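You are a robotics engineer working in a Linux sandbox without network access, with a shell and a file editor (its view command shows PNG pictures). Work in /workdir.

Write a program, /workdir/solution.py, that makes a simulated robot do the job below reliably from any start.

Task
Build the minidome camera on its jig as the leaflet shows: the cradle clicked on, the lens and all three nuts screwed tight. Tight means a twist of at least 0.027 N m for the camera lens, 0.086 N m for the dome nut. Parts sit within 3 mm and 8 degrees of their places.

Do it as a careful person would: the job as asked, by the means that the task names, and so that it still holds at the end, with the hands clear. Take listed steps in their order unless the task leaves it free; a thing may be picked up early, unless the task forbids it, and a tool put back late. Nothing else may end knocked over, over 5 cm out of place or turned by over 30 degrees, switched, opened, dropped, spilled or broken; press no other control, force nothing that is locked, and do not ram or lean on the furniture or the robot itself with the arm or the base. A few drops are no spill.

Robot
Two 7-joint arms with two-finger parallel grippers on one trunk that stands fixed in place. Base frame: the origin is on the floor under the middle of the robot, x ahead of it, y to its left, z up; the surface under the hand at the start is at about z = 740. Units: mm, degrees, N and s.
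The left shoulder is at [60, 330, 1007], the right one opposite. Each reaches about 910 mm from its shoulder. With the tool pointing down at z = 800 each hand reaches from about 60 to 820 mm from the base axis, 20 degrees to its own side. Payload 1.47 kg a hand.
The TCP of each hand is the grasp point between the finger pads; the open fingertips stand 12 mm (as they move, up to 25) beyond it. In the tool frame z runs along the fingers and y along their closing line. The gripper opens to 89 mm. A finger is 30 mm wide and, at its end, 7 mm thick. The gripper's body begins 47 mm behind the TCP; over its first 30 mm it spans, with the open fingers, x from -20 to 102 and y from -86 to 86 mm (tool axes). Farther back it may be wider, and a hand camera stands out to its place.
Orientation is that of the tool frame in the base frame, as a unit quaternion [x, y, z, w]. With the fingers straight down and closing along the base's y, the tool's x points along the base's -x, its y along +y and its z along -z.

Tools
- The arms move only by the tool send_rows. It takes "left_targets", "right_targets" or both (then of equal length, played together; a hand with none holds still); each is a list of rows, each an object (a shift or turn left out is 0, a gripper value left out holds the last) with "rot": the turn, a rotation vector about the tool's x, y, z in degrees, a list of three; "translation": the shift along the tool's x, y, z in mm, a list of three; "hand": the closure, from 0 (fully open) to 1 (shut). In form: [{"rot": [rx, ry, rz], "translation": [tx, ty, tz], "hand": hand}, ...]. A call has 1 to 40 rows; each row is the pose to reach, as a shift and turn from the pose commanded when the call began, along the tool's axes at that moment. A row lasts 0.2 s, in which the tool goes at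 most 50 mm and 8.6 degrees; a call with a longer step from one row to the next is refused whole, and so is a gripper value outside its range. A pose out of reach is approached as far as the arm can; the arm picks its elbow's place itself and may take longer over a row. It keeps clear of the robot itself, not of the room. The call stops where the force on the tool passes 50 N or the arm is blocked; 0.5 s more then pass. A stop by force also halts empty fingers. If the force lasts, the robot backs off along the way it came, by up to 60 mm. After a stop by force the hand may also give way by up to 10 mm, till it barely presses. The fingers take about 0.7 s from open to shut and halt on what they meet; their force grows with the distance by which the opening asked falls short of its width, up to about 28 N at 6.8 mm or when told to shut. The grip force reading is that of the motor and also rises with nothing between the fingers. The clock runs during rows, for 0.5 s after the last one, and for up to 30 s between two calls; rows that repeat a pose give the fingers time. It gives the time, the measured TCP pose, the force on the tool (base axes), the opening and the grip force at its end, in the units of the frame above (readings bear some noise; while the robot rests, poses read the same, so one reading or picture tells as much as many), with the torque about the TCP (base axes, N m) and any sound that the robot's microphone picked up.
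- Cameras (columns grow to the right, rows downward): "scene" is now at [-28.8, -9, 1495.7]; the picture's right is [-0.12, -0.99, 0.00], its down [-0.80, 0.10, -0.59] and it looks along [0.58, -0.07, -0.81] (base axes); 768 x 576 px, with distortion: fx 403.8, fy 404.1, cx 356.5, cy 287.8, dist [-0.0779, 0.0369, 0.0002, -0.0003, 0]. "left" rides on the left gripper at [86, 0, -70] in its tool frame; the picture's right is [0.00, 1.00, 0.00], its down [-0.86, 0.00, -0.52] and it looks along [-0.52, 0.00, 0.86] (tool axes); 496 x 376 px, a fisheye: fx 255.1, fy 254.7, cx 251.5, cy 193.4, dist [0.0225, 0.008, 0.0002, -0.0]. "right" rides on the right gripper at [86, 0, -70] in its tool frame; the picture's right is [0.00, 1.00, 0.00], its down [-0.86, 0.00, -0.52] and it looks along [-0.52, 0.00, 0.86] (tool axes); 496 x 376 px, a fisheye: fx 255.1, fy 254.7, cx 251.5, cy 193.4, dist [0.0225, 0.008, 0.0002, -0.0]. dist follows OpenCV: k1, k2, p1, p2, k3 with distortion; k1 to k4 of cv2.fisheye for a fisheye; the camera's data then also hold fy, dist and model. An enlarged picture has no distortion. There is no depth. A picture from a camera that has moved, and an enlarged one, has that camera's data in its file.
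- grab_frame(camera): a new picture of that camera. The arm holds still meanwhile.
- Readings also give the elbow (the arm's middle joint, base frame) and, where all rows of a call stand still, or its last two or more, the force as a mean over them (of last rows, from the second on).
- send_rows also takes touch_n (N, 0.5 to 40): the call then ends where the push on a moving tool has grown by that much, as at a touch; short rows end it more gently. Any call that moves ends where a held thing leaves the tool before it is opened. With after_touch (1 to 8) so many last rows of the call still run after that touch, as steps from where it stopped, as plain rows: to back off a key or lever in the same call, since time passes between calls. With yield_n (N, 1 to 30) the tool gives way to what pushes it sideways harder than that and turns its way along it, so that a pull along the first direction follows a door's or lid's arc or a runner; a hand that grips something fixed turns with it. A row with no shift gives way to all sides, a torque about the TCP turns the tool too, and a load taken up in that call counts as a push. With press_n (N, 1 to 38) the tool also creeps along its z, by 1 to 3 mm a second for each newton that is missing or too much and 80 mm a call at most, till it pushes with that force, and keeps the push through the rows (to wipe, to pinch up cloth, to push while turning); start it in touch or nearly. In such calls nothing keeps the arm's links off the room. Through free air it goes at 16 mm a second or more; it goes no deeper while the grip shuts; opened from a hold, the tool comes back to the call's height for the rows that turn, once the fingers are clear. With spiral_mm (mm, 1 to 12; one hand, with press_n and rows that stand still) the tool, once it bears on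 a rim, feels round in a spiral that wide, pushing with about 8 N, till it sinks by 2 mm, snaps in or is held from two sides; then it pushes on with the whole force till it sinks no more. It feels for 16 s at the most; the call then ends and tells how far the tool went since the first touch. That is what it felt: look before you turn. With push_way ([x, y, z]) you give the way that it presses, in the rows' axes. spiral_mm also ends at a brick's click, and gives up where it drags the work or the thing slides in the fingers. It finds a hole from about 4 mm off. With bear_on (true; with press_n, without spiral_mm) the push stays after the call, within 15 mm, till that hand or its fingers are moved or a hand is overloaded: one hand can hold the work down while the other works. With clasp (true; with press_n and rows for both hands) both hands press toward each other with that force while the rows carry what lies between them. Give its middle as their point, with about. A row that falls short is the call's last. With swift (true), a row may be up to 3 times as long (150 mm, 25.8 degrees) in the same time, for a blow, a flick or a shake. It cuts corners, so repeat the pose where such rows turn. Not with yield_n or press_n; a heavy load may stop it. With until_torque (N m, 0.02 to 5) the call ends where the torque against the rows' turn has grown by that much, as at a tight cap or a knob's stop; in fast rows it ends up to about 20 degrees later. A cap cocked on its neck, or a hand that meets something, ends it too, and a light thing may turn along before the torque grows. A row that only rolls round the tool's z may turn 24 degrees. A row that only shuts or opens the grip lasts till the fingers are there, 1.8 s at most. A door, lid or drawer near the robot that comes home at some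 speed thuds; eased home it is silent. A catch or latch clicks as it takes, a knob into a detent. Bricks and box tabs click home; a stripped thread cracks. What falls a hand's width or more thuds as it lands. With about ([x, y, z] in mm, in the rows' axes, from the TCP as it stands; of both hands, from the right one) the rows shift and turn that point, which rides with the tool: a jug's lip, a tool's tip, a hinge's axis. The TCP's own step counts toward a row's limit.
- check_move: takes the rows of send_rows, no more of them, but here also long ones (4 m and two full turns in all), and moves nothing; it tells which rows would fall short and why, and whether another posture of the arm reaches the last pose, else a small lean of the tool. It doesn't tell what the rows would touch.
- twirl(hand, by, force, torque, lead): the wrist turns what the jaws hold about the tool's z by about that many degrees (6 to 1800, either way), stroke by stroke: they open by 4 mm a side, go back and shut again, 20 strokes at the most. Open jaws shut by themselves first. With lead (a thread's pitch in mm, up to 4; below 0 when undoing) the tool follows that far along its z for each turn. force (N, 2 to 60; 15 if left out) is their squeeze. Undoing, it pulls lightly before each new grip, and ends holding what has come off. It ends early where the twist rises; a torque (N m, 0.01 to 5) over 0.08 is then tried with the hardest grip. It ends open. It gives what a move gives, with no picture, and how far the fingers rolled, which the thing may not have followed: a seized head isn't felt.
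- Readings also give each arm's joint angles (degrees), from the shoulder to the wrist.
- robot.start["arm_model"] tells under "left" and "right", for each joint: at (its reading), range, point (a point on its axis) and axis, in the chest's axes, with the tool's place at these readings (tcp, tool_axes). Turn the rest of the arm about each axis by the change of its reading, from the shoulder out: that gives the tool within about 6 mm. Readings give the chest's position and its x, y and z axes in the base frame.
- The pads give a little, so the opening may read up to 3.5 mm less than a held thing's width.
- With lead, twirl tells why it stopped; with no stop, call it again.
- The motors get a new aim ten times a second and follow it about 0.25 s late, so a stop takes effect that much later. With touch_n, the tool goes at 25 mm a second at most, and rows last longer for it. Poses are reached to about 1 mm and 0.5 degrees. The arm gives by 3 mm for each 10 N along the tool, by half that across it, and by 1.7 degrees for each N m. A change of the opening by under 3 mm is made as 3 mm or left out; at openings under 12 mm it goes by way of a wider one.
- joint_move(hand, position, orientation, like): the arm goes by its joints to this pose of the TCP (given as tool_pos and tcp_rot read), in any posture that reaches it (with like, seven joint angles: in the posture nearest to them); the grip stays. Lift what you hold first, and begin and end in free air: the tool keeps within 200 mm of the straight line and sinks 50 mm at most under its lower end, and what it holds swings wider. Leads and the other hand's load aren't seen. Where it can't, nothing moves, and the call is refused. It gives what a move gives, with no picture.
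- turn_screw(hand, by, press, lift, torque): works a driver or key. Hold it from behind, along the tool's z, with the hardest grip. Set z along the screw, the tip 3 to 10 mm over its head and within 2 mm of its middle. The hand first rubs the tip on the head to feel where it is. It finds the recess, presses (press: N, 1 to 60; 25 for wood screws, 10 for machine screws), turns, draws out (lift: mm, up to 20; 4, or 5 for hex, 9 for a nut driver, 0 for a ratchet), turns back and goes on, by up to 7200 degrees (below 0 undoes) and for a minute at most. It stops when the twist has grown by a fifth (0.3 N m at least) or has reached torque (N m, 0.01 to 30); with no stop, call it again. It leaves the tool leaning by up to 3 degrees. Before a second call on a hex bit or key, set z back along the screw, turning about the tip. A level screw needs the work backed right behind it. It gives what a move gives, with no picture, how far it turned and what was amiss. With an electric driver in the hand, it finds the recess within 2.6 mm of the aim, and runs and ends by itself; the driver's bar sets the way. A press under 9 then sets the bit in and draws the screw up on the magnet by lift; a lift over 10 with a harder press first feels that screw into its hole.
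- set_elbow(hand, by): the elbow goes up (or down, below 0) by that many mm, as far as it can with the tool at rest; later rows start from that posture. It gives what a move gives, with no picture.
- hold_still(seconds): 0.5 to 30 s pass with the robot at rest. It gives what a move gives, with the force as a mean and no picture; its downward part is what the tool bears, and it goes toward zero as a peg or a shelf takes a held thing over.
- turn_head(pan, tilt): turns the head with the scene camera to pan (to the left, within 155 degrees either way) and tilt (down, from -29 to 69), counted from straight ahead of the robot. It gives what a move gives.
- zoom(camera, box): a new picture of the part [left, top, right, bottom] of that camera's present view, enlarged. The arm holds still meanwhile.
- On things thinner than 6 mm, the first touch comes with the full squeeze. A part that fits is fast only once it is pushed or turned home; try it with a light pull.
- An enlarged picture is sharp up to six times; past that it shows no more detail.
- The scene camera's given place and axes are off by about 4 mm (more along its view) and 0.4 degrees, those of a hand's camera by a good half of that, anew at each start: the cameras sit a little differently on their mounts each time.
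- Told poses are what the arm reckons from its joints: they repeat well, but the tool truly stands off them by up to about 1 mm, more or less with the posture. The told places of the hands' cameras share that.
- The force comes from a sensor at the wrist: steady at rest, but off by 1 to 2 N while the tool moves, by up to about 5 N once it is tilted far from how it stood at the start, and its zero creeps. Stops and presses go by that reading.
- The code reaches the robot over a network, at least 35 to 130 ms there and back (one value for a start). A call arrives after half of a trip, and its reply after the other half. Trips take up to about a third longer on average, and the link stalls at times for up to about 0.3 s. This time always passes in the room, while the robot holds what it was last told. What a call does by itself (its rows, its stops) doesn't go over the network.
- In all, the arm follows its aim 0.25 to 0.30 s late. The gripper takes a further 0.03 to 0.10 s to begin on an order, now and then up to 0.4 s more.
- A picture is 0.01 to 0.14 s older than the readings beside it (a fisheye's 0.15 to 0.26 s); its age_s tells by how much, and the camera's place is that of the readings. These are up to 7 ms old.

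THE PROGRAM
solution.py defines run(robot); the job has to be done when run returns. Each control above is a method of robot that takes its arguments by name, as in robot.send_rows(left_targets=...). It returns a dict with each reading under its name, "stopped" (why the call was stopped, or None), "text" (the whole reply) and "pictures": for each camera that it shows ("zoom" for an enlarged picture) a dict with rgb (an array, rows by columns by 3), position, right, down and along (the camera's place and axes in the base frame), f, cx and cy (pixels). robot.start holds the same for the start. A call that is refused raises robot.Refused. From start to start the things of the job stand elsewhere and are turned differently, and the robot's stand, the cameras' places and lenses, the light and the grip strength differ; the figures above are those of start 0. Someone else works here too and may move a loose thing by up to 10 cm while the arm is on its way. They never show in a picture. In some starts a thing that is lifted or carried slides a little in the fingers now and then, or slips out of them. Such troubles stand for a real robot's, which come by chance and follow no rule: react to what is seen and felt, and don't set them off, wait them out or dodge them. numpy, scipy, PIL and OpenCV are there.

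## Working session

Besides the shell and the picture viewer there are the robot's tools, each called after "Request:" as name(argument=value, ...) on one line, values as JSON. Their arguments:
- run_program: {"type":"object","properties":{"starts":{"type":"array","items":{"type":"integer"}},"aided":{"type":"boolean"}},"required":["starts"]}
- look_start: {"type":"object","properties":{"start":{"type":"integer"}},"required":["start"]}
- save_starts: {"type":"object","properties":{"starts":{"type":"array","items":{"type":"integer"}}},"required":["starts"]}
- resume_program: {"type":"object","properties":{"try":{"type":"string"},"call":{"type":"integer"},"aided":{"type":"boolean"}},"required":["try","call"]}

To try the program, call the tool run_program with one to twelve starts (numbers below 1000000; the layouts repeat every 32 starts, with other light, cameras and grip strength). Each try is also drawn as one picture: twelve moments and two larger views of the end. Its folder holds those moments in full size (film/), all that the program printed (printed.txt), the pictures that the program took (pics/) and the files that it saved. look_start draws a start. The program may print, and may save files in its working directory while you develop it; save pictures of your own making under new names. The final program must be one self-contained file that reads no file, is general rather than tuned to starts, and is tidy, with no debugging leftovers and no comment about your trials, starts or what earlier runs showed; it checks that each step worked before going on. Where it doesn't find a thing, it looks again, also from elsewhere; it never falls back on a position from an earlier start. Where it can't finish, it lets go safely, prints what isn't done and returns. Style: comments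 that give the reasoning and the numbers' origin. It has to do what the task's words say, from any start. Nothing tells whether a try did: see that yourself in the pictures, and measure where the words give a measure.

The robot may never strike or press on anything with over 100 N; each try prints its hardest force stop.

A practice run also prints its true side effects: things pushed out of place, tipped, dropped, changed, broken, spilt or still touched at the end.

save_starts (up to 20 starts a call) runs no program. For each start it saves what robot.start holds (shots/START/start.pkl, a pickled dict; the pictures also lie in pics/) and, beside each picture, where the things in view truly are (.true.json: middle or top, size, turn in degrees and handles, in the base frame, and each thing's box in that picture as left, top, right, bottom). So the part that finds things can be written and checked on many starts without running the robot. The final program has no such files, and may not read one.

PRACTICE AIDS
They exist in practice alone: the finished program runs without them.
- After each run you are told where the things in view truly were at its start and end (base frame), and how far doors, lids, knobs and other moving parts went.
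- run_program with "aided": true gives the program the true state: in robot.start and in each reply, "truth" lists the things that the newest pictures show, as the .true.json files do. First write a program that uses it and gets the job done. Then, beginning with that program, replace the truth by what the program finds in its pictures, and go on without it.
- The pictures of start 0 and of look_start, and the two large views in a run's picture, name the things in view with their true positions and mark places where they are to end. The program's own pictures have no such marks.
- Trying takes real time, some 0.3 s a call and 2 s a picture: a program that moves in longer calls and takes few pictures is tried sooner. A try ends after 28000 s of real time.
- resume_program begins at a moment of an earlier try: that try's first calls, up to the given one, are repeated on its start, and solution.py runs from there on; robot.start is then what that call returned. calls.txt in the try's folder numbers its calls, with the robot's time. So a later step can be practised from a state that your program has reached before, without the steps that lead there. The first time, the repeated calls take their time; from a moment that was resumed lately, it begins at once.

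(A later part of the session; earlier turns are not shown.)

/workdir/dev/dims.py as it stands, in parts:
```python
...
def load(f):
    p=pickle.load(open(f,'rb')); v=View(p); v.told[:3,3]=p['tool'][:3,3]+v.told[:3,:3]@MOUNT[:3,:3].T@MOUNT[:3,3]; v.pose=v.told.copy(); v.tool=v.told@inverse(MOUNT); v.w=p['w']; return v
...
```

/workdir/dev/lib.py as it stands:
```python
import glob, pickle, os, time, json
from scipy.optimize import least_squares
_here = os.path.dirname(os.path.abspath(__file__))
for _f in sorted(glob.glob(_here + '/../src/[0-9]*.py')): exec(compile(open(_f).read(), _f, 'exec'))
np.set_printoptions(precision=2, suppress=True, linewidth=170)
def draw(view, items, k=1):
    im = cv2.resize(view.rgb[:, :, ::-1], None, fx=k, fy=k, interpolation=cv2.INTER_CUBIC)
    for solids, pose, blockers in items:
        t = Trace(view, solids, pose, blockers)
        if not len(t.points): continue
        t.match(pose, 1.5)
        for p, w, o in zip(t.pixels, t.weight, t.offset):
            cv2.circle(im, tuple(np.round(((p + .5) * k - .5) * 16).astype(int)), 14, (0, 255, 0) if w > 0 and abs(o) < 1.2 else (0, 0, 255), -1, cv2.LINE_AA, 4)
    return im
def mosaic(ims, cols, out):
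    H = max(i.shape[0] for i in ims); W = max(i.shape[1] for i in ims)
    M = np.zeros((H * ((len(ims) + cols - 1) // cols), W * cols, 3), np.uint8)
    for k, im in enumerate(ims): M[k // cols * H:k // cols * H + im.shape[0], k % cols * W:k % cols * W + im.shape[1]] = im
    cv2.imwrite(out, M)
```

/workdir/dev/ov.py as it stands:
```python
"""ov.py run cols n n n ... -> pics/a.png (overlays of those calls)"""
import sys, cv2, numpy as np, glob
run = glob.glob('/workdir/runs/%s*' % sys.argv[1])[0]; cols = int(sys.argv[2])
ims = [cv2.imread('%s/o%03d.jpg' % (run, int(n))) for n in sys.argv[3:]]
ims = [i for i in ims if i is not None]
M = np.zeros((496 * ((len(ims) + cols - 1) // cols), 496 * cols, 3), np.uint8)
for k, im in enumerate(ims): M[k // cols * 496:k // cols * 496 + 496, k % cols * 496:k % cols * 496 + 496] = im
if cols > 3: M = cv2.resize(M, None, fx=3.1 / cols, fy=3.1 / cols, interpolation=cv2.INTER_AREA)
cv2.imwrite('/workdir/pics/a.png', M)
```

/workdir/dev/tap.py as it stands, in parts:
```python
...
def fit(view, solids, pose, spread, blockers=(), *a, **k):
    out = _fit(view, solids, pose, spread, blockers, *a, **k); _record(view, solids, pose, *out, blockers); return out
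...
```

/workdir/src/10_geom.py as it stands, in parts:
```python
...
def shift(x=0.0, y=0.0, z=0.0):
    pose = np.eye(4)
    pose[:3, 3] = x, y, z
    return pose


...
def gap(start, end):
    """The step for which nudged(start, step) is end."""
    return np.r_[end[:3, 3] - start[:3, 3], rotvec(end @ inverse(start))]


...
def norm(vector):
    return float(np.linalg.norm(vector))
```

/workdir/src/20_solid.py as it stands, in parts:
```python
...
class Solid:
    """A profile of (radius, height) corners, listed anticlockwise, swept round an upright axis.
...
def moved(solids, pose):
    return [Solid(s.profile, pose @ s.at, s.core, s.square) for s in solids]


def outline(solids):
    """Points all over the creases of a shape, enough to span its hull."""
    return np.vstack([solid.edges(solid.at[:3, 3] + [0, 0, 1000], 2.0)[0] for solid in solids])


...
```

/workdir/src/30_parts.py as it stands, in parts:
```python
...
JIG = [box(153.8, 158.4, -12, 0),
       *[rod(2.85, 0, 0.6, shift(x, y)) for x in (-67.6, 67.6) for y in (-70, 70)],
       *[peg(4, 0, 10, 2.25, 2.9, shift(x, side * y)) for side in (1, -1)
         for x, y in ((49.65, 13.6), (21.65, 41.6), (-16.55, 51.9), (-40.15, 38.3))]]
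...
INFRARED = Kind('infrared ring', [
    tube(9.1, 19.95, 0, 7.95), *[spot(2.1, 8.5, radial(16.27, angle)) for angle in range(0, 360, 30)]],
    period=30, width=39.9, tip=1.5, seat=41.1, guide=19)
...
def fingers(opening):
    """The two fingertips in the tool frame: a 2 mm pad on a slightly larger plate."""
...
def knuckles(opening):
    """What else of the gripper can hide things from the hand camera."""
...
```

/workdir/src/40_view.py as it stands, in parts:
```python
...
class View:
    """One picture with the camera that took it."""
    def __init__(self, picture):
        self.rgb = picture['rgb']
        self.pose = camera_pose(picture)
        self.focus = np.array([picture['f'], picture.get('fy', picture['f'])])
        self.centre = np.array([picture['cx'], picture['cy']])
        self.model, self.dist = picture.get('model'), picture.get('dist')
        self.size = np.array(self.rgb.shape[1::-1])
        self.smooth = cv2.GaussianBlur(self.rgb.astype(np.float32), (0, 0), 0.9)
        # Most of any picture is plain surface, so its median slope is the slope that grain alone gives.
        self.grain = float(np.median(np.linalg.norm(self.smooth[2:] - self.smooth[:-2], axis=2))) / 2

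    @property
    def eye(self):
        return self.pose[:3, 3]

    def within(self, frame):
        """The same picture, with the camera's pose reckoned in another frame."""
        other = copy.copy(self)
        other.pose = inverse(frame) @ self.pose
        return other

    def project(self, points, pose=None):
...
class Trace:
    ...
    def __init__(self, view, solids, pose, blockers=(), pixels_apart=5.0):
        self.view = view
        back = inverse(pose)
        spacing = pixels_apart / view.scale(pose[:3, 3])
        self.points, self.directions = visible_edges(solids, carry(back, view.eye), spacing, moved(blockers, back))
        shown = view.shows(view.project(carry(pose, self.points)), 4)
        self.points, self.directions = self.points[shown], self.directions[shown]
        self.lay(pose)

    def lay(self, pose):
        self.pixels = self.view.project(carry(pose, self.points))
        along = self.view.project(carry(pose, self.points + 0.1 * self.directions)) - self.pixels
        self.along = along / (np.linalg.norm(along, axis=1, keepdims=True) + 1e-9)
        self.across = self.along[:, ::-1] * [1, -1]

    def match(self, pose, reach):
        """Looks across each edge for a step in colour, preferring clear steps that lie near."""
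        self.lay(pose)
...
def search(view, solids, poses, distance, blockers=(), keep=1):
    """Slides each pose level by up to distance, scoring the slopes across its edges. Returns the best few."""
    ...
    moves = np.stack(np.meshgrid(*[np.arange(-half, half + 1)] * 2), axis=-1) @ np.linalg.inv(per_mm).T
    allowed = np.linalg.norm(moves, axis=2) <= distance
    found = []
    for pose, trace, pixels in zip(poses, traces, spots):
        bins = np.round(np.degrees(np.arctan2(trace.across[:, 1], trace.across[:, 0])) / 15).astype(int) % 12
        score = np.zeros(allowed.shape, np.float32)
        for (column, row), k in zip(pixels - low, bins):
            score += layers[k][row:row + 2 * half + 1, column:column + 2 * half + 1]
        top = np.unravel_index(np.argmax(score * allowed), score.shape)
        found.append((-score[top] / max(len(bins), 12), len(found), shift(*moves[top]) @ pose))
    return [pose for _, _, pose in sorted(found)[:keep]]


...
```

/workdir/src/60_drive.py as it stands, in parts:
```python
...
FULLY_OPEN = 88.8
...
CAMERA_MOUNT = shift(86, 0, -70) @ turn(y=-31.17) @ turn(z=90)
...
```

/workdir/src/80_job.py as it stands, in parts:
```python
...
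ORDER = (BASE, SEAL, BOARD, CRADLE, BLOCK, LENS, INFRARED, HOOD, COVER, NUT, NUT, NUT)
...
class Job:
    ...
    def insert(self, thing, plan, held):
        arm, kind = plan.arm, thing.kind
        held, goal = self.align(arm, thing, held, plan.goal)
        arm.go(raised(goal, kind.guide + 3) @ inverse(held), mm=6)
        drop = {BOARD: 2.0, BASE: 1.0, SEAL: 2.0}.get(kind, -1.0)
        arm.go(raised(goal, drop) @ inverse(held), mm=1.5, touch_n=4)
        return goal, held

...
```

```bash
cd /workdir && cut -c1-150 runs/012_start14/printed.txt | grep -E "fit|==|plan" | head -40; echo; cut -c1-150 runs/012_start15/printed.txt | grep -E "fit|==|plan" | head -12;  cut -c1-150 runs/012_start15/printed.txt | sed -n '/== 3_/,/  104 /p' | head -60
```

```text
      fit 1 other [ 2.33 -1.39 -3.1 ] yaw 0.0 lean 0.0 sup 0.48 | moved [ 2.33 -1.39 -3.1   0.  ] | z free [ 0.    0.   -0.01] 0.49
      fit 2 other [-0.46  1.11 -0.88] yaw 0.0 lean 0.0 sup 0.62 | moved [-0.46  1.11 -0.88  0.  ] | z free [-0.  0.  0.] 0.62
      fit 17 jig [700.68 -88.48 751.26] yaw 0.0 lean 0.0 sup 0.88 | moved [ -9.1  -11.02  -0.74  -0.02] | z free [ 0.01 -0.   -0.02] 0.88
      fit 21 jig [699.57 -87.49 756.29] yaw -0.1 lean 0.0 sup 0.84 | moved [-10.21 -10.03   4.29  -0.1 ] | z free [ 0.01 -0.01 -0.03] 0.84
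== 0_base after call 21 cpu 13
   plan right tilt 0 0.0s yaw -122 -> 180 goal [697.22 -87.49 752.  ] [ 25.  11.  -0. 121.   0.  47. -33.]
      fit 24 base [ 504.56 -129.4   740.  ] yaw 57.7 lean 0.0 sup 0.64 | moved [ 2.76 -1.03  0.    0.15] | z free [-0.34 -0.45 -1.96] 0.87
      fit 24 base [ 504.18 -129.91  737.94] yaw 57.7 lean 0.2 sup 0.87 | moved [ 2.38 -1.54 -9.06  0.07] | z free [0. 0. 0.] 0.87
      fit 26 base [ 504.14 -129.82  737.94] yaw 57.6 lean 0.2 sup 0.86 | moved [-0.05  0.08  0.   -0.02] | z free [0.02 0.02 0.05] 0.86
      fit 31 base [-4.45 -0.11 21.28] yaw 5.9 lean 0.3 sup 0.83 | moved [ 0.04  0.01  0.   -0.04] | z free [ 0.13  0.01 -0.14] 0.83
      fit 31 jig [699.76 -87.75 752.  ] yaw 0.5 lean 0.0 sup 0.48 | moved [ 0.19 -0.26  0.    0.52] | z free [-0.11 -1.11 -1.66] 0.65
      fit 36 base [698.23 -88.87 752.  ] yaw 0.5 lean 0.0 sup 0.54 | moved [ 0.82 -1.1   0.    0.02] | z free [-0.72  0.08 -1.71] 0.84
== 1_ring after call 37 cpu 17
   plan left tilt 16 0.0s yaw 120 -> 120 goal [698.23 -88.87 764.  ] [ 13.  50.   3.  62.  11.  57. -50.]
      fit 41 ring [797.8 101.4 752. ] yaw 1.3 lean 0.0 sup 0.83 | moved [-1.04 -2.19  0.    0.8 ] | z free [ 0.18  0.12 -0.57] 0.81
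      fit 43 ring [798.28 101.72 752.  ] yaw 1.0 lean 0.0 sup 0.67 | moved [ 0.49  0.32  0.   -0.31] | z free [-0.01 -0.05  0.11] 0.67
      fit 48 ring [ -8.28 -37.53  25.53] yaw -121.0 lean 15.6 sup 0.61 | moved [ 1.24 -0.32  0.    0.  ] | z free [-0.13 -0.15  0.27] 0.62
      fit 48 base [698.21 -88.74 752.  ] yaw 0.4 lean 0.0 sup 0.83 | moved [-0.02  0.13  0.   -0.12] | z free [ 0.04  0.13 -0.21] 0.84
      fit 53 ring [698.85 -88.27 764.  ] yaw 0.4 lean 0.0 sup 0.69 | moved [0.64 0.47 0.   0.  ] | z free [ 0.01  0.02 -0.05] 0.67
== 2_board after call 54 cpu 18
   plan left tilt 0 0.0s yaw -178 -> -178 goal [560.  60. 740.] [ 6. 38.  0. 79. -0. 63.  8.]
      fit 57 board [695.57 259.18 740.  ] yaw -177.6 lean 0.0 sup 0.78 | moved [-0.94 -3.39  0.    0.03] | z free [0.36 0.01 0.7 ] 0.75
      fit 59 board [695.42 259.01 740.  ] yaw -177.6 lean 0.0 sup 0.73 | moved [-0.15 -0.18  0.    0.03] | z free [-0.6  0.  -0.8] 0.83
   plan right tilt 0 0.0s yaw -178 -> 0 goal [698.21 -88.74 764.  ] [38. 37. -0. 81.  0. 62. 36.]
      fit 71 board [560.55  59.15 740.  ] yaw -177.7 lean 0.0 sup 0.71 | moved [ 0.56 -0.75  0.   -0.03] | z free [-1.4  -0.11 -2.59] 0.88
      fit 73 board [561.14  59.08 740.  ] yaw -178.0 lean 0.0 sup 0.52 | moved [ 0.6  -0.07  0.   -0.24] | z free [-2.38  0.13 -3.11] 0.83
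      fit 73 board [559.35  59.24 737.73] yaw -177.9 lean 0.5 sup 0.87 | moved [-1.19  0.08 -9.27 -0.15] | z free [ 0.01 -0.    0.02] 0.86
    held = self.take(thing, plan)

      fit 1 other [-0.17 -1.86 -3.65] yaw 0.0 lean 0.0 sup 0.46 | moved [-0.17 -1.86 -3.65  0.  ] | z free [-0.01 -0.01 -1.78] 0.61
      fit 2 other [ 3.12  0.42 -2.58] yaw 0.0 lean 0.0 sup 0.69 | moved [ 3.12  0.42 -2.58  0.  ] | z free [ 0.  0. -0.] 0.69
      fit 18 jig [650.05 -38.86 751.51] yaw -0.3 lean 0.0 sup 0.91 | moved [-8.01  7.38 -0.49 -0.14] | z free [ 0.  0. -0.] 0.91
      fit 22 jig [646.39 -37.98 755.62] yaw -0.2 lean 0.0 sup 0.54 | moved [-11.67   8.25   3.62  -0.08] | z free [0. 0. 0.] 0.54
== 0_base after call 22 cpu 13
   plan right tilt 0 0.0s yaw -145 -> 180 goal [644.04 -37.97 752.  ] [ 43.   9.  -0. 125.  -0.  46.   7.]
      fit 25 base [408.57 -15.06 740.  ] yaw 35.6 lean 0.0 sup 0.62 | moved [ 4.34 -2.81  0.    0.22] | z free [-0.45 -0.47 -2.16] 0.87
      fit 25 base [408.07 -15.66 737.66] yaw 35.5 lean 0.4 sup 0.88 | moved [ 3.83 -3.41 -9.34  0.07] | z free [-0. -0. -0.] 0.88
      fit 27 base [407.78 -15.17 737.66] yaw 35.5 lean 0.4 sup 0.86 | moved [-0.28  0.48  0.   -0.02] | z free [0.08 0.05 0.14] 0.86
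      fit 32 base [-3.82  0.1  20.74] yaw 172.7 lean 0.1 sup 0.83 | moved [-0.05 -0.01  0.    0.07] | z free [ 0.11  0.01 -0.11] 0.82
      fit 32 jig [646.05 -38.3  752.  ] yaw 0.1 lean 0.0 sup 0.21 | moved [-0.34 -0.31  0.    0.27] | z free [-0.03  0.09  0.14] 0.19
      fit 37 base [644.35 -39.09 752.  ] yaw -0.2 lean 0.0 sup 0.49 | moved [ 0.66 -0.79  0.   -0.3 ] | z free [ 0.14 -0.01  0.38] 0.51
== 3_cradle after call 71 cpu 19
   plan right tilt 0 0.0s yaw -160 -> -180 goal [641.65 -38.89 766.  ] [47. 39. -0. 78.  0. 63. 28.]
   72   105s l joint_move  dq 1 -> [350.5, 329.4, 1179.8] F[0.1, 0.3, 0.3] Tz0.000 w28.1/0 
   73   108s r joint_move  dq 1 -> [494.0, 141.9, 872.4] F[-0.3, 0.0, 0.1] Tz0.010 w88.8/0 
   74   109s r 1 rows hand 0.51  -> [494.0, 141.5, 872.6] F[-0.4, -0.2, 0.2] Tz0.000 w43.5/0 
      fit 75 cradle [498.67 139.29 740.  ] yaw 20.0 lean 0.0 sup 0.58 | moved [ 4.08 -2.09  0.    0.24] | z free [-0.81 -0.12 -2.07] 0.96
      fit 75 cradle [497.89 139.03 737.9 ] yaw 20.1 lean 0.5 sup 0.95 | moved [ 3.3  -2.35 -9.1   0.31] | z free [-0. -0. -0.] 0.95
   76   111s r 4 rows  -> [497.8, 139.1, 793.1] F[-0.4, -0.3, 0.3] Tz0.010 w43.5/0 
      fit 77 cradle [497.55 139.74 737.9 ] yaw 20.1 lean 0.5 sup 0.84 | moved [-0.34  0.71  0.   -0.03] | z free [0.32 0.1  0.33] 0.80
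   78   112s r 1 rows  -> [498.2, 140.6, 789.7] F[-0.4, -0.1, 0.3] Tz0.010 w43.5/0 
   79   113s r 5 rows {'touch_n': 6} -> [497.4, 139.4, 773.3] F[-0.6, -0.2, 0.3] Tz0.010 w43.5/0 
   80   115s r 1 rows hand 0.76  -> [497.3, 139.3, 773.5] F[-0.3, -0.1, 0.3] Tz0.010 w29.7/28 
   81   118s r 12 rows  -> [641.3, -39.5, 825.4] F[-0.5, -0.2, -0.4] Tz0.000 w29.7/28 
      fit 82 cradle [ 0.68  0.29 31.98] yaw 68.7 lean 0.4 sup 0.70 | moved [0.41 0.7  0.   0.33] | z free [ 0.07  0.   -0.06] 0.70
      fit 82 board [643.43 -40.24 764.  ] yaw 0.3 lean 0.0 sup 0.59 | moved [ 1.78 -1.35  0.    0.15] | z free [ 1.05 -0.32  2.02] 0.68
   83   120s r 3 rows  -> [642.8, -40.1, 814.8] F[-0.5, -0.2, 0.2] Tz0.010 w29.7/28 
   84   122s r 11 rows {'touch_n': 4} -> [642.8, -40.0, 808.7] F[-0.6, -0.8, 1.3] Tz0.020 w29.7/28 stopped in row 8 (right hand): TOUCH
   85   123s r 1 rows hand 0.51  -> [641.9, -39.9, 808.7] F[-0.7, -0.3, 0.1] Tz0.010 w44.0/0 
   86   124s r 4 rows  -> [642.1, -40.0, 834.7] F[-0.5, -0.2, -0.2] Tz0.000 w44.0/0 
      fit 87 cradle [641.48 -40.91 766.  ] yaw 1.8 lean 0.0 sup 0.47 | moved [-1.95 -0.67  0.    1.49] | z free [0.35 0.05 0.42] 0.47
   88   126s r 4 rows hand 0.76  -> [641.5, -40.8, 820.0] F[-0.4, -0.3, 0.1] Tz0.010 w20.8/0 
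   89   127s r 6 rows {'touch_n': 3} -> [641.7, -40.7, 819.5] F[-0.8, -0.3, 0.7] Tz0.000 w20.8/0 stopped in row 3 (right hand): TOUCH
   90   130s r 10 rows {'press_n': 26, 'yield_n': 2} -> [643.0, -41.2, 809.4] F[-1.7, -0.9, 24.1] Tz-0.030 w21.6/3  heard=snap
   91   131s r 7 rows {'press_n': 14, 'yield_n': 1} -> [643.1, -41.3, 809.6] F[-1.4, -0.8, 15.6] Tz0.000 w21.3/0 
   92   133s r 7 rows {'press_n': 2, 'yield_n': 1} -> [641.0, -43.0, 809.9] F[0.2, -0.3, 2.9] Tz0.000 w20.8/0 
   93   135s r 3 rows hand 0.50  -> [640.1, -42.9, 820.7] F[-0.6, 0.0, 0.2] Tz0.010 w44.0/0 
   94   136s r 2 rows  -> [639.8, -43.2, 868.3] F[-0.9, -0.3, -0.5] Tz0.000 w44.0/0 
== 4_block after call 94 cpu 20
   plan right tilt 0 0.0s yaw -138 -> -178 goal [641.48 -40.91 778.2 ] [58. 32. -0. 88. -0. 59. 15.]
   95   137s r joint_move  dq 1 -> [387.9, 185.3, 873.4] F[-0.4, 0.1, 0.2] Tz0.010 w44.0/0 
   96   138s r 1 rows hand 0.57  -> [388.0, 185.5, 873.1] F[-0.4, 0.1, 0.3] Tz0.000 w38.1/0 
      fit 97 block [392.22 183.56 740.  ] yaw 41.9 lean 0.0 sup 0.85 | moved [ 4.16 -1.99  0.   -0.24] | z free [-0.48 -0.43 -1.36] 0.86
   98   139s r 4 rows  -> [392.1, 183.1, 796.6] F[-0.5, -0.1, 0.1] Tz0.000 w38.1/0 
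      fit 99 block [392.35 184.58 740.  ] yaw 43.1 lean 0.0 sup 0.57 | moved [0.14 1.02 0.   1.25] | z free [-1.   -0.89 -1.66] 0.81
      fit 99 block [391.38 183.53 738.31] yaw 42.5 lean 0.5 sup 0.89 | moved [-0.84 -0.03 -8.69  0.58] | z free [-0. -0. -0.] 0.89
  100   141s r 1 rows  -> [391.2, 184.2, 790.2] F[-0.5, -0.2, 0.3] Tz0.010 w38.1/0 
  101   142s r 5 rows {'touch_n': 6} -> [391.2, 184.1, 775.2] F[-0.4, 0.0, 0.3] Tz0.000 w38.1/0 
  102   144s r 1 rows hand 0.82  -> [391.6, 183.7, 775.4] F[-0.4, 0.0, 0.2] Tz0.010 w24.0/27 
  103   148s r 15 rows  -> [640.9, -42.2, 835.8] F[-0.5, -0.1, 0.0] Tz0.010 w24.0/28 
      fit 104 block [-0.19  0.27 33.48] yaw 174.7 lean 0.2 sup 0.72 | moved [-0.17  0.56  0.    0.5 ] | z free [-0.43 -0.01  0.42] 0.72
      fit 104 cradle [641.38 -39.57 766.  ] yaw 0.6 lean 0.0 sup 0.37 | moved [-0.1   1.35  0.   -1.26] | z free [-1.15  0.27 -1.96] 0.50
  105   149s r 3 rows  -> [641.4, -38.8, 824.8] F[-0.4, -0.1, 0.0] Tz0.010 w24.0/26 
  106   151s r 9 rows {'touch_n': 4} -> [641.9, -39.4, 820.7] F[-0.3, 0.0, 0.5] Tz0.000 w24.0/27 stopped in row 7 (right hand): TOUCH
  107   152s r 1 rows hand 0.57  -> [641.8, -39.4, 820.6] F[-0.4, 0.1, 0.1] Tz0.010 w38.1/0 
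  108   153s r 4 rows  -> [641.2, -39.7, 847.7] F[-0.5, 0.0, 0.1] Tz0.010 w38.1/0 
      fit 109 block [643.84 -39.14 778.2 ] yaw -0.9 lean 0.0 sup 0.33 | moved [ 2.46  0.43  0.   -1.5 ] | z free [-0.1   0.01 -0.12] 0.33
  110   154s r 1 rows  -> [641.2, -40.2, 868.5] F[-0.5, 0.0, 0.1] Tz0.010 w38.1/0 
   plan right tilt 0 0.0s yaw 179 -> -151 goal [643.84 -39.14 794.3 ] [  3.  20.  -0. 107.  -0.  53.   4.]
  111   157s r joint_move  dq 0 -> [605.6, -302.4, 870.8] F[-0.6, -0.2, 0.2] Tz0.000 w38.1/0 
  112   158s r 1 rows hand 0.66  -> [604.8, -302.3, 871.0] F[-0.4, -0.2, 0.3] Tz0.000 w30.0/0 
      fit 113 lens [ 609.87 -305.2   740.  ] yaw -0.9 lean 0.0 sup 0.78 | moved [ 4.9  -2.53  0.    0.07] | z free [-0.46  0.04 -1.06] 0.78
  114   160s r 4 rows  -> [610.0, -305.9, 793.8] F[-0.5, -0.3, 0.1] Tz0.000 w30.0/0 
      fit 115 lens [ 611.04 -305.08  740.  ] yaw -0.5 lean 0.0 sup 0.45 | moved [1.17 0.11 0.   0.33] | z free [-1.31  0.14 -1.64] 0.71
      fit 115 lens [ 609.89 -305.08  738.46] yaw 8.5 lean 0.6 sup 0.72 | moved [ 0.02  0.11 -8.54  9.26] | z free [-0. -0. -0.] 0.72
  116   161s r 2 rows  -> [609.8, -304.3, 788.9] F[-0.4, -0.1, 0.1] Tz0.010 w30.0/0 
  117   163s r 6 rows {'touch_n': 6} -> [609.6, -304.4, 772.5] F[-0.5, -0.1, 0.1] Tz0.010 w30.0/0 
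  118   164s r 1 rows hand 0.91  -> [609.6, -304.4, 772.5] F[-0.5, 0.0, 0.2] Tz0.010 w15.9/19 
  119   167s r 13 rows  -> [643.9, -39.4, 847.0] F[-0.4, -0.2, -0.1] Tz0.000 w15.9/18 
      fit 120 lens [-0.05  0.23 30.43] yaw -65.6 lean 0.2 sup 0.64 | moved [-0.08 -0.11  0.    0.  ] | z free [-0.31 -0.01  0.31] 0.63
      fit 120 block [646.66 -40.13 778.2 ] yaw -2.1 lean 0.0 sup 0.32 | moved [ 2.81 -0.99  0.   -1.13] | z free [-0.7  -0.36 -1.25] 0.31
```

```bash
cd /workdir && python3 dev/ov.py 012_start15 3 1 2 22 25 32 37
```

```text
(no output)
```

View /workdir/pics/a.png

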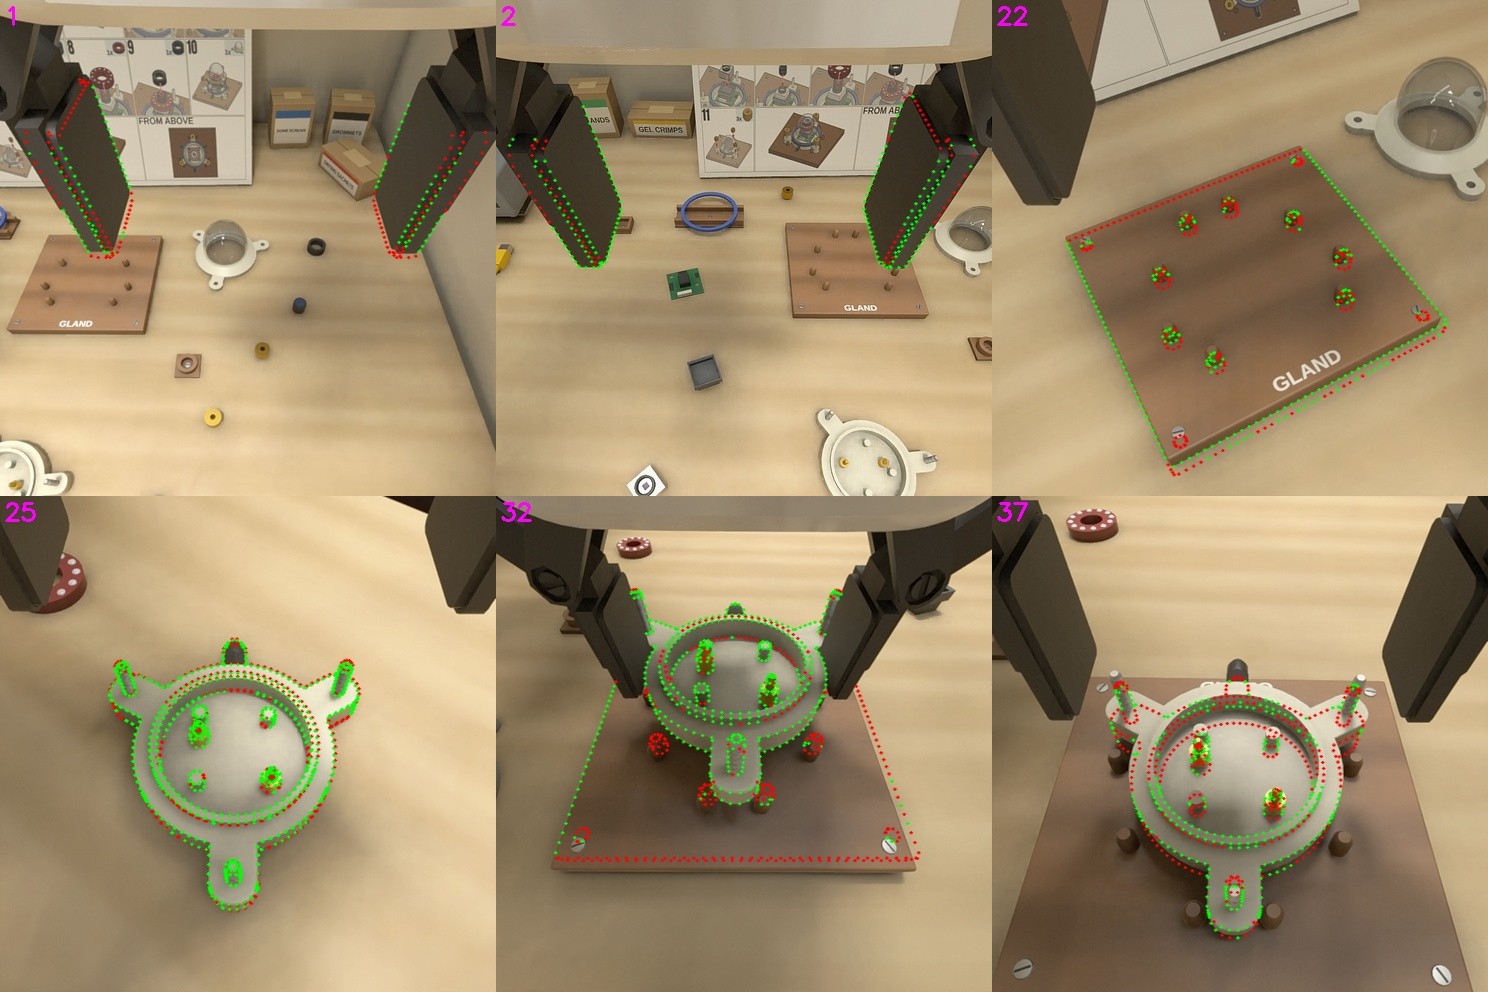

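```bash
cd /workdir && cat >> dev/lib.py <<'EOF'
def load_view(path):
    d = pickle.load(open(path, 'rb'))
    v = View(dict(rgb=d['rgb'], right=d['pose'][:3, 0], down=d['pose'][:3, 1], along=d['pose'][:3, 2], position=d['pose'][:3, 3], f=d['focus'][0], fy=d['focus'][1], cx=d['centre'][0], cy=d['centre'][1]))
    return v, d, [Solid(*b) for b in d['blockers']]
SHAPES = {(k.name.split()[-1] if k is not INFRARED else 'ir'): k.solids for k in ORDER}; SHAPES['jig'] = JIG
EOF
cat dev/collect2.py; cat > /tmp/t.py <<'EOF'
exec(open('/workdir/dev/lib.py').read().replace("os.path.dirname(os.path.abspath(__file__))", "'/workdir/dev'"))
for f in sorted(glob.glob('/workdir/runs/0*/v00[12]_other.pkl')):
    if '/007' in f: continue
    v, d, b = load_view(f); t0 = time.time()
    cands = search(v, fingers(FULLY_OPEN), [shift(z=z) for z in np.arange(-11, 11.1, 1.0)], 11, knuckles(FULLY_OPEN), keep=6); t1 = time.time()
    fits = [fit(v, fingers(FULLY_OPEN), p, [2, 2, 2, 0, 0, 0], knuckles(FULLY_OPEN)) for p in cands]
    print(f[14:-10], d['at'][:3, 3], '%.1f %.1f' % (t1 - t0, time.time() - t1), *['%s>%s %.2f' % (c[2, 3], p[:3, 3], s) for c, (p, s) in zip(cands[:4], fits)])
EOF
python3 /tmp/t.py
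```

```text
def run(robot):
    import pickle, time
    arms = {s: Arm(robot, s) for s in ('left', 'right')}
    out = dict(start={k: v for k, v in robot.start.items() if k != 'pictures'})
    class Tap:
        def __getattr__(self, n):
            def call(**k):
                o = getattr(robot, n)(**k)
                if n == 'zoom': out['last'] = dict(o['pictures']['zoom'], truth=o.get('truth'))
                return o
            return call
    for s, a in arms.items():
        a.robot = Tap()
        t0 = a.tool.copy()
        a.look(carry(a.tool, [0, 0, -3]), 62); out['fing_' + s] = dict(out['last'], tool=t0, w=a.opening)
    for s, a in arms.items():
        q = a.chain.postures(shift(350, -305 if s == 'right' else 330, 1180) @ turn(z=-90) @ DOWN)[0]
        print(a.jump(q), q.round(), a.joints)
    o = robot.turn_head(pan=-8, tilt=50)
    o = robot.grab_frame(camera='scene'); out['scene'] = dict(o['pictures']['scene'], truth=o.get('truth'))
    whole = View(o['pictures']['scene'])
    out['tiles'] = []
    for x, ys, r in ((430, (-480, -170, 140, 400), 185), (760, (-480, -170, 140, 400), 200)):
        for y in ys:
            o = robot.zoom(camera='scene', box=whole.window(np.array([x, y, 740.0]), r))
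            out['tiles'].append(dict(o['pictures']['zoom'], truth=o.get('truth')))
    pickle.dump(out, open('survey.pkl', 'wb'))
009_start2/v001 [ 1.03 -4.18  0.13] 0.2 0.2 -1.0>[ 1.03 -4.18  0.13] 0.63 0.0>[ 1.03 -4.18  0.13] 0.63 -2.0>[ 1.03 -4.18  0.13] 0.63 1.0>[ 1.03 -4.18  0.13] 0.63
009_start2/v002 [ 1.6  -2.11 -1.5 ] 0.2 0.2 -2.0>[ 1.6  -2.11 -1.5 ] 0.60 -3.0>[ 1.6  -2.11 -1.5 ] 0.60 -4.0>[ 1.6  -2.11 -1.5 ] 0.60 -1.0>[ 1.6  -2.11 -1.5 ] 0.60
009_start9/v001 [ 0.98 -0.68 -0.88] 0.2 0.2 -2.0>[ 0.98 -0.68 -0.88] 0.64 -1.0>[ 0.98 -0.68 -0.88] 0.64 -3.0>[ 0.98 -0.68 -0.88] 0.64 0.0>[ 0.98 -0.68 -0.88] 0.64
009_start9/v002 [-0.4   0.81 -1.35] 0.2 0.2 -1.0>[-0.4   0.81 -1.35] 0.67 -2.0>[-0.4   0.81 -1.35] 0.67 0.0>[-0.4   0.81 -1.35] 0.67 -3.0>[-0.4   0.81 -1.36] 0.67
012_start14/v001 [ 2.33 -1.39 -3.1 ] 0.2 0.2 -9.0>[ 6.42 -1.32 -7.69] 0.23 -8.0>[ 2.36 -1.37 -6.57] 0.65 -10.0>[  6.45  -1.33 -10.95] 0.19 -7.0>[ 2.36 -1.37 -6.57] 0.65
012_start14/v002 [-0.46  1.11 -0.88] 0.2 0.2 0.0>[-0.47  1.11 -0.88] 0.62 -1.0>[-0.47  1.11 -0.88] 0.62 -2.0>[-0.47  1.11 -0.88] 0.62 1.0>[-0.47  1.11 -0.88] 0.62
012_start15/v001 [-0.17 -1.86 -3.65] 0.2 0.2 -6.0>[-0.16 -1.85 -6.43] 0.57 -7.0>[ 0.39 -1.51 -6.  ] 0.56 -5.0>[-0.19 -1.87 -5.43] 0.61 -8.0>[ 0.39 -1.51 -6.  ] 0.56
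012_start15/v002 [ 3.12  0.42 -2.58] 0.2 0.2 -6.0>[ 7.27  0.41 -6.33] 0.18 -5.0>[ 7.29  0.41 -3.82] 0.21 -4.0>[ 7.29  0.43 -2.54] 0.28 -3.0>[ 3.12  0.42 -2.58] 0.69
```

```bash
cd /workdir && python3 - <<'EOF'
import sys; sys.path.insert(0, 'dev'); from ed import sub
sub('src/40_view.py', """        top = np.unravel_index(np.argmax(score * allowed), score.shape)
        found.append((-score[top] / max(len(bins), 12), len(found), shift(*moves[top]) @ pose))
""", """        peaks = (score == cv2.dilate(score, np.ones((5, 5)))) & allowed
        for k in np.argsort(-score[peaks])[:keep]:
            found.append((-score[peaks][k] / max(len(bins), 12), len(found), shift(*moves[peaks][k]) @ pose))
""")
EOF
cat > /tmp/t.py <<'EOF'
exec(open('/workdir/dev/lib.py').read().replace("os.path.dirname(os.path.abspath(__file__))", "'/workdir/dev'"))
views = []
for f in sorted(glob.glob('/workdir/runs/0*/v00[12]_other.pkl')):
    if '/007' not in f: views.append((f[14:-10], load_view(f)[0]))
for f in sorted(glob.glob('/workdir/runs/006*/survey.pkl')):
    d = pickle.load(open(f, 'rb'))
    for s in ('left', 'right'):
        v = View(d['fing_' + s]); v.pose = CAMERA_MOUNT; views.append((f[14:-11] + s, v))
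pickle.dump([(n, v.__dict__) for n, v in views], open('/tmp/fing.pkl', 'wb'))
ims = []
for n, v in views:
    im = np.ascontiguousarray(v.rgb[::-1, ::-1, ::-1][:330]); ims.append(cv2.resize(im, None, fx=.5, fy=.5, interpolation=cv2.INTER_AREA))
mosaic(ims, 6, '/workdir/pics/a.png')
EOF
python3 /tmp/t.py
```

```text
(no output)
```

View /workdir/pics/a.png

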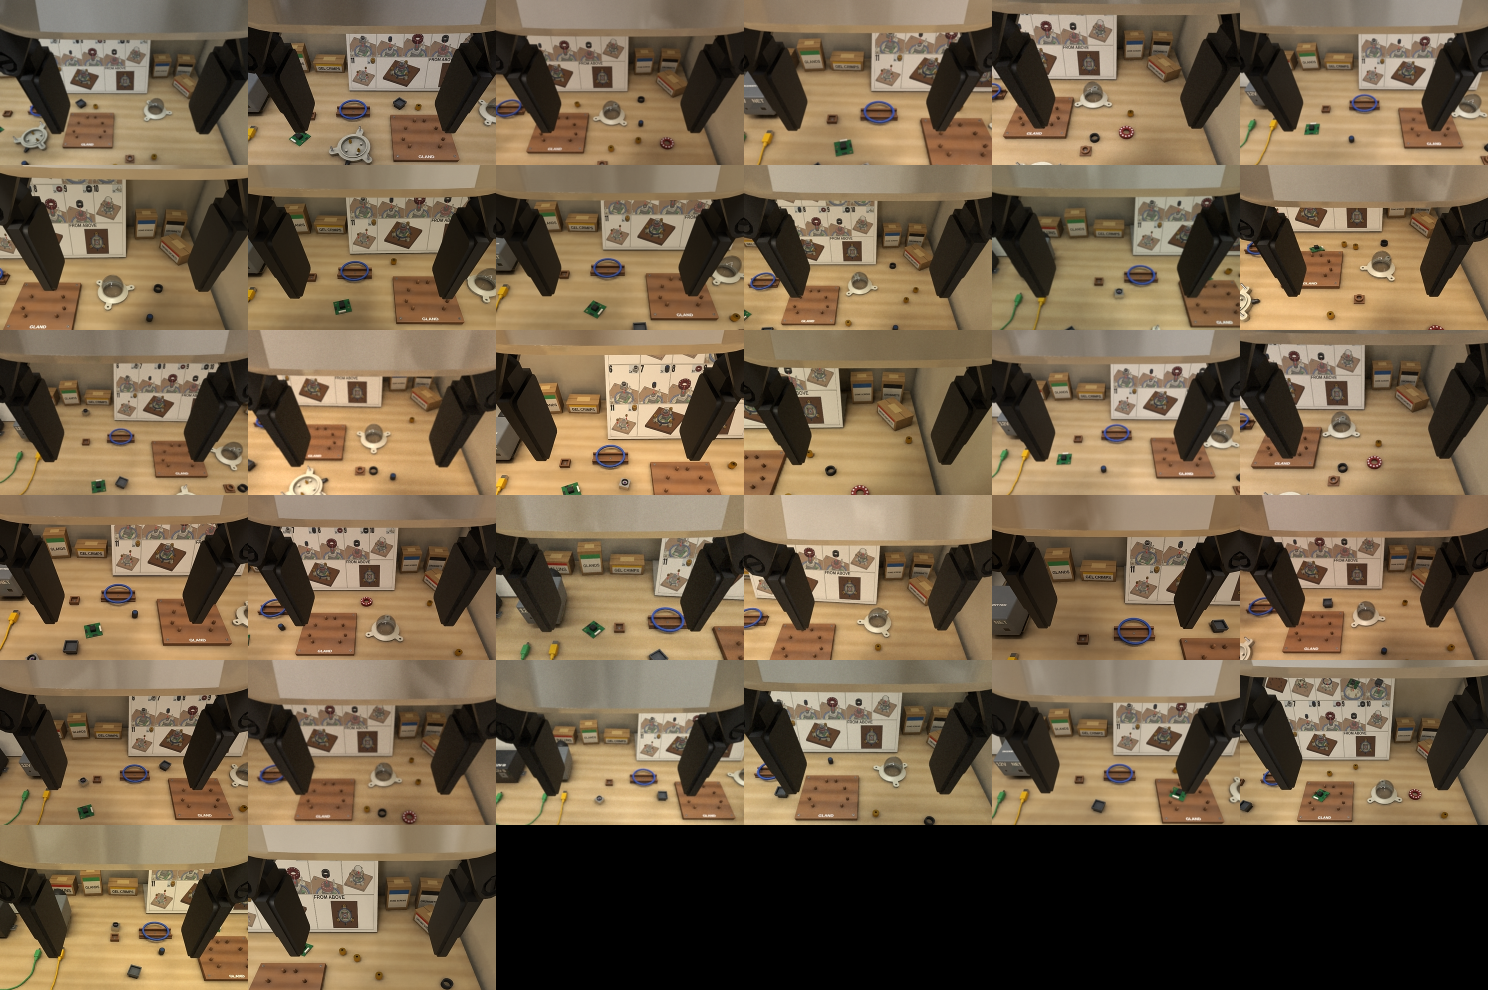

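```bash
cd /workdir && python3 - <<'EOF'
import sys; sys.path.insert(0, 'dev'); from ed import sub
sub('src/40_view.py', """    @property
    def eye(self):""", """        self.silhouettes = False       # set where only the outline of black, convex shapes is to be used

    @property
    def eye(self):""")
sub('src/40_view.py', """2)) / 2

        self.silhouettes""", """2)) / 2
        self.silhouettes""") if False else None
sub('src/40_view.py', """        self.points, self.directions = self.points[shown], self.directions[shown]
        self.lay(pose)
""", """        self.points, self.directions = self.points[shown], self.directions[shown]
        self.lay(pose)
        if view.silhouettes:
            mask = np.zeros(view.size[::-1], np.uint8)
            for solid in moved(solids, pose) + list(blockers):
                cv2.fillConvexPoly(mask, cv2.convexHull(np.round(view.project(outline([solid]))).astype(np.int32)), 1)
            sides = [np.round(self.pixels + side * self.across).astype(int) for side in (-2, 2)]
            outer = ~np.all([mask[side[:, 1], side[:, 0]] for side in sides], axis=0)
            self.points, self.directions = self.points[outer], self.directions[outer]
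            self.lay(pose)
""")
s = open('src/40_view.py').read().replace("axis=2))) / 2\n\n        self.silhouettes", "axis=2))) / 2\n        self.silhouettes"); open('src/40_view.py', 'w').write(s)
EOF
cat > /tmp/t.py <<'EOF'
exec(open('/workdir/dev/lib.py').read().replace("os.path.dirname(os.path.abspath(__file__))", "'/workdir/dev'"))
ims = []
for n, d in pickle.load(open('/tmp/fing.pkl', 'rb')):
    v = View.__new__(View); v.__dict__.update(d); v.silhouettes = True
    t0 = time.time(); F, K = fingers(FULLY_OPEN), knuckles(FULLY_OPEN)
    v.grain *= 3
    cands = search(v, F, [shift(z=z) for z in np.arange(-12, 12.1, 1.5)], 11, K, keep=4)
    fits = [fit(v, F, p, [2, 2, 2, 0, 0, 0], K) for p in cands]
    best = max(fits, key=lambda f: f[1])
    ims.append(draw(v, [(F, best[0], K)])[::-1, ::-1][:330])
    v.silhouettes = False; v.grain /= 3
    full = fit(v, F, best[0], [2, 2, 2, 0, 0, 0], K, (2, 1.5))
    print(n, '%.1fs' % (time.time() - t0), best[0][:3, 3], '%.2f' % best[1], 'others', [(round(norm(p[:3, 3] - best[0][:3, 3]), 1), round(s, 2)) for p, s in fits], 'full', gap(best[0], full[0])[:3], '%.2f' % full[1])
mosaic(ims[4:10], 3, '/workdir/pics/a.png')
EOF
python3 /tmp/t.py
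```

```text
009_start2/v001 0.4s [ 1.39 -4.22  0.01] 0.81 others [(0.0, 0.81), (0.0, 0.81), (0.0, 0.81), (0.0, 0.81)] full [-0.35  0.04  0.12] 0.63
009_start2/v002 0.4s [ 1.72 -2.14 -1.52] 0.88 others [(0.0, 0.88), (0.0, 0.88), (0.0, 0.88), (0.0, 0.88)] full [-0.12  0.03  0.02] 0.60
009_start9/v001 0.4s [ 1.21 -0.69 -0.97] 0.94 others [(0.0, 0.94), (0.0, 0.94), (0.0, 0.93), (0.0, 0.94)] full [-0.23  0.01  0.09] 0.64
009_start9/v002 0.4s [-0.39  0.85 -1.35] 0.89 others [(0.0, 0.89), (0.0, 0.89), (0.0, 0.89), (0.0, 0.89)] full [-0.01 -0.04 -0.  ] 0.67
012_start14/v001 0.4s [ 2.52 -1.35 -6.61] 0.91 others [(0.0, 0.91), (0.0, 0.91), (3.2, 0.41), (0.0, 0.91)] full [-0.16 -0.01  0.04] 0.65
012_start14/v002 0.4s [-0.18  1.12 -0.92] 0.88 others [(0.0, 0.88), (0.0, 0.88), (0.0, 0.88), (0.0, 0.88)] full [-0.28 -0.01  0.04] 0.62
012_start15/v001 0.4s [-0.54 -1.58 -5.93] 0.70 others [(0.0, 0.7), (0.0, 0.7), (0.0, 0.7), (0.0, 0.7)] full [-0.06 -0.01  0.01] 0.40
012_start15/v002 0.4s [ 3.08  0.41 -2.61] 0.79 others [(0.0, 0.79), (0.0, 0.79), (0.0, 0.79), (0.0, 0.79)] full [0.03 0.01 0.03] 0.69
006_start0left 0.4s [-1.09 -0.05 -0.09] 0.96 others [(0.0, 0.96), (0.0, 0.96), (0.0, 0.96), (0.0, 0.96)] full [-0.24  0.02  0.08] 0.62
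006_start0right 0.4s [ 0.9  -1.35 -0.97] 0.84 others [(0.0, 0.84), (0.0, 0.84), (0.0, 0.84), (0.0, 0.84)] full [-0.01 -0.04 -0.01] 0.63
006_start10left 0.4s [ 2.29 -0.51 -2.49] 0.88 others [(0.0, 0.88), (0.0, 0.88), (0.0, 0.88), (0.0, 0.88)] full [-0.15 -0.02  0.03] 0.58
006_start10right 0.4s [-3.51  0.41  3.07] 0.89 others [(0.0, 0.89), (0.0, 0.89), (0.0, 0.89), (0.0, 0.89)] full [-0.11 -0.01  0.08] 0.56
006_start12left 0.4s [ 0.93 -0.12 -1.57] 0.90 others [(0.0, 0.89), (0.0, 0.89), (0.0, 0.89), (0.0, 0.9)] full [-0.31  0.02  0.05] 0.59
006_start12right 0.4s [2.64 1.58 1.21] 0.83 others [(0.0, 0.83), (0.0, 0.82), (0.0, 0.83), (0.0, 0.82)] full [ 0.06 -0.04 -0.01] 0.54
006_start13left 0.4s [ 2.06  1.17 -4.07] 0.89 others [(0.0, 0.89), (0.0, 0.89), (0.0, 0.89), (0.0, 0.89)] full [-0.05  0.11  0.18] 0.70
006_start13right 0.4s [ 2.15 -2.46 -0.43] 0.95 others [(0.0, 0.95), (0.0, 0.95), (0.0, 0.95), (0.0, 0.95)] full [-0.01  0.05 -0.  ] 0.62
006_start14left 0.4s [-0.19  1.13 -0.92] 0.88 others [(0.0, 0.88), (0.0, 0.88), (0.0, 0.88), (0.0, 0.88)] full [-0.3  -0.02  0.04] 0.62
006_start14right 0.4s [ 2.52 -1.36 -6.61] 0.91 others [(0.0, 0.91), (0.0, 0.91), (3.2, 0.4), (0.0, 0.91)] full [-0.17 -0.01  0.04] 0.65
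006_start33left 0.4s [-2.04  0.2  -1.39] 0.89 others [(0.0, 0.89), (0.0, 0.89), (0.0, 0.89), (0.0, 0.89)] full [-0.03  0.05  0.01] 0.63
006_start33right 0.4s [-0.07 -1.68 -1.35] 0.93 others [(0.0, 0.93), (0.0, 0.93), (0.0, 0.93), (0.0, 0.93)] full [-0.07 -0.01  0.02] 0.63
006_start35left 0.4s [ 3.15 -0.67  0.31] 0.84 others [(0.0, 0.84), (0.1, 0.81), (0.0, 0.84), (0.0, 0.84)] full [-0.22 -0.04  0.19] 0.60
006_start35right 0.4s [-1.7  -2.58  4.65] 0.88 others [(0.0, 0.88), (0.0, 0.88), (0.0, 0.88), (0.0, 0.88)] full [-0.05  0.    0.04] 0.51
006_start38left 0.4s [-0.62  0.31  1.48] 0.91 others [(0.0, 0.91), (0.0, 0.91), (0.0, 0.91), (0.0, 0.91)] full [ 0.02 -0.02 -0.01] 0.68
006_start38right 0.4s [-2.07  1.04  2.09] 0.91 others [(0.0, 0.91), (0.0, 0.91), (0.0, 0.91), (0.0, 0.91)] full [-0.16  0.01  0.1 ] 0.56
006_start4left 0.4s [-3.07 -1.1   0.88] 0.93 others [(0.0, 0.93), (0.0, 0.93), (0.0, 0.93), (0.0, 0.93)] full [-0.08  0.05  0.04] 0.60
006_start4right 0.4s [ 0.29 -0.5   1.84] 0.79 others [(0.0, 0.79), (0.0, 0.78), (0.0, 0.78), (0.0, 0.78)] full [-0.22 -0.02  0.05] 0.51
006_start43left 0.4s [-1.5  -1.02  5.36] 0.85 others [(0.0, 0.85), (0.0, 0.85), (0.0, 0.85), (0.0, 0.85)] full [-0.21  0.03  0.11] 0.49
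006_start43right 0.4s [ 3.87 -0.08 -2.87] 0.87 others [(0.0, 0.87), (0.0, 0.87), (7.6, 0.06), (0.0, 0.87)] full [-0.06 -0.01  0.04] 0.60
006_start5left 0.4s [-0.9  -1.29  1.65] 0.84 others [(0.0, 0.84), (0.0, 0.84), (0.0, 0.84), (0.0, 0.84)] full [-0.08 -0.05  0.02] 0.54
006_start5right 0.4s [ 2.8  -0.47 -5.8 ] 0.88 others [(0.0, 0.88), (0.0, 0.88), (0.0, 0.88), (7.1, 0.32)] full [-0.02 -0.   -0.  ] 0.60
006_start8left 0.4s [-2.26 -0.22  3.03] 0.90 others [(0.0, 0.9), (0.0, 0.9), (0.0, 0.9), (1.7, 0.61)] full [-0.08  0.01  0.06] 0.56
006_start8right 0.4s [-0.88  2.26 -0.11] 0.88 others [(0.0, 0.87), (0.0, 0.87), (0.0, 0.88), (0.0, 0.87)] full [-0.04 -0.04  0.1 ] 0.72
```

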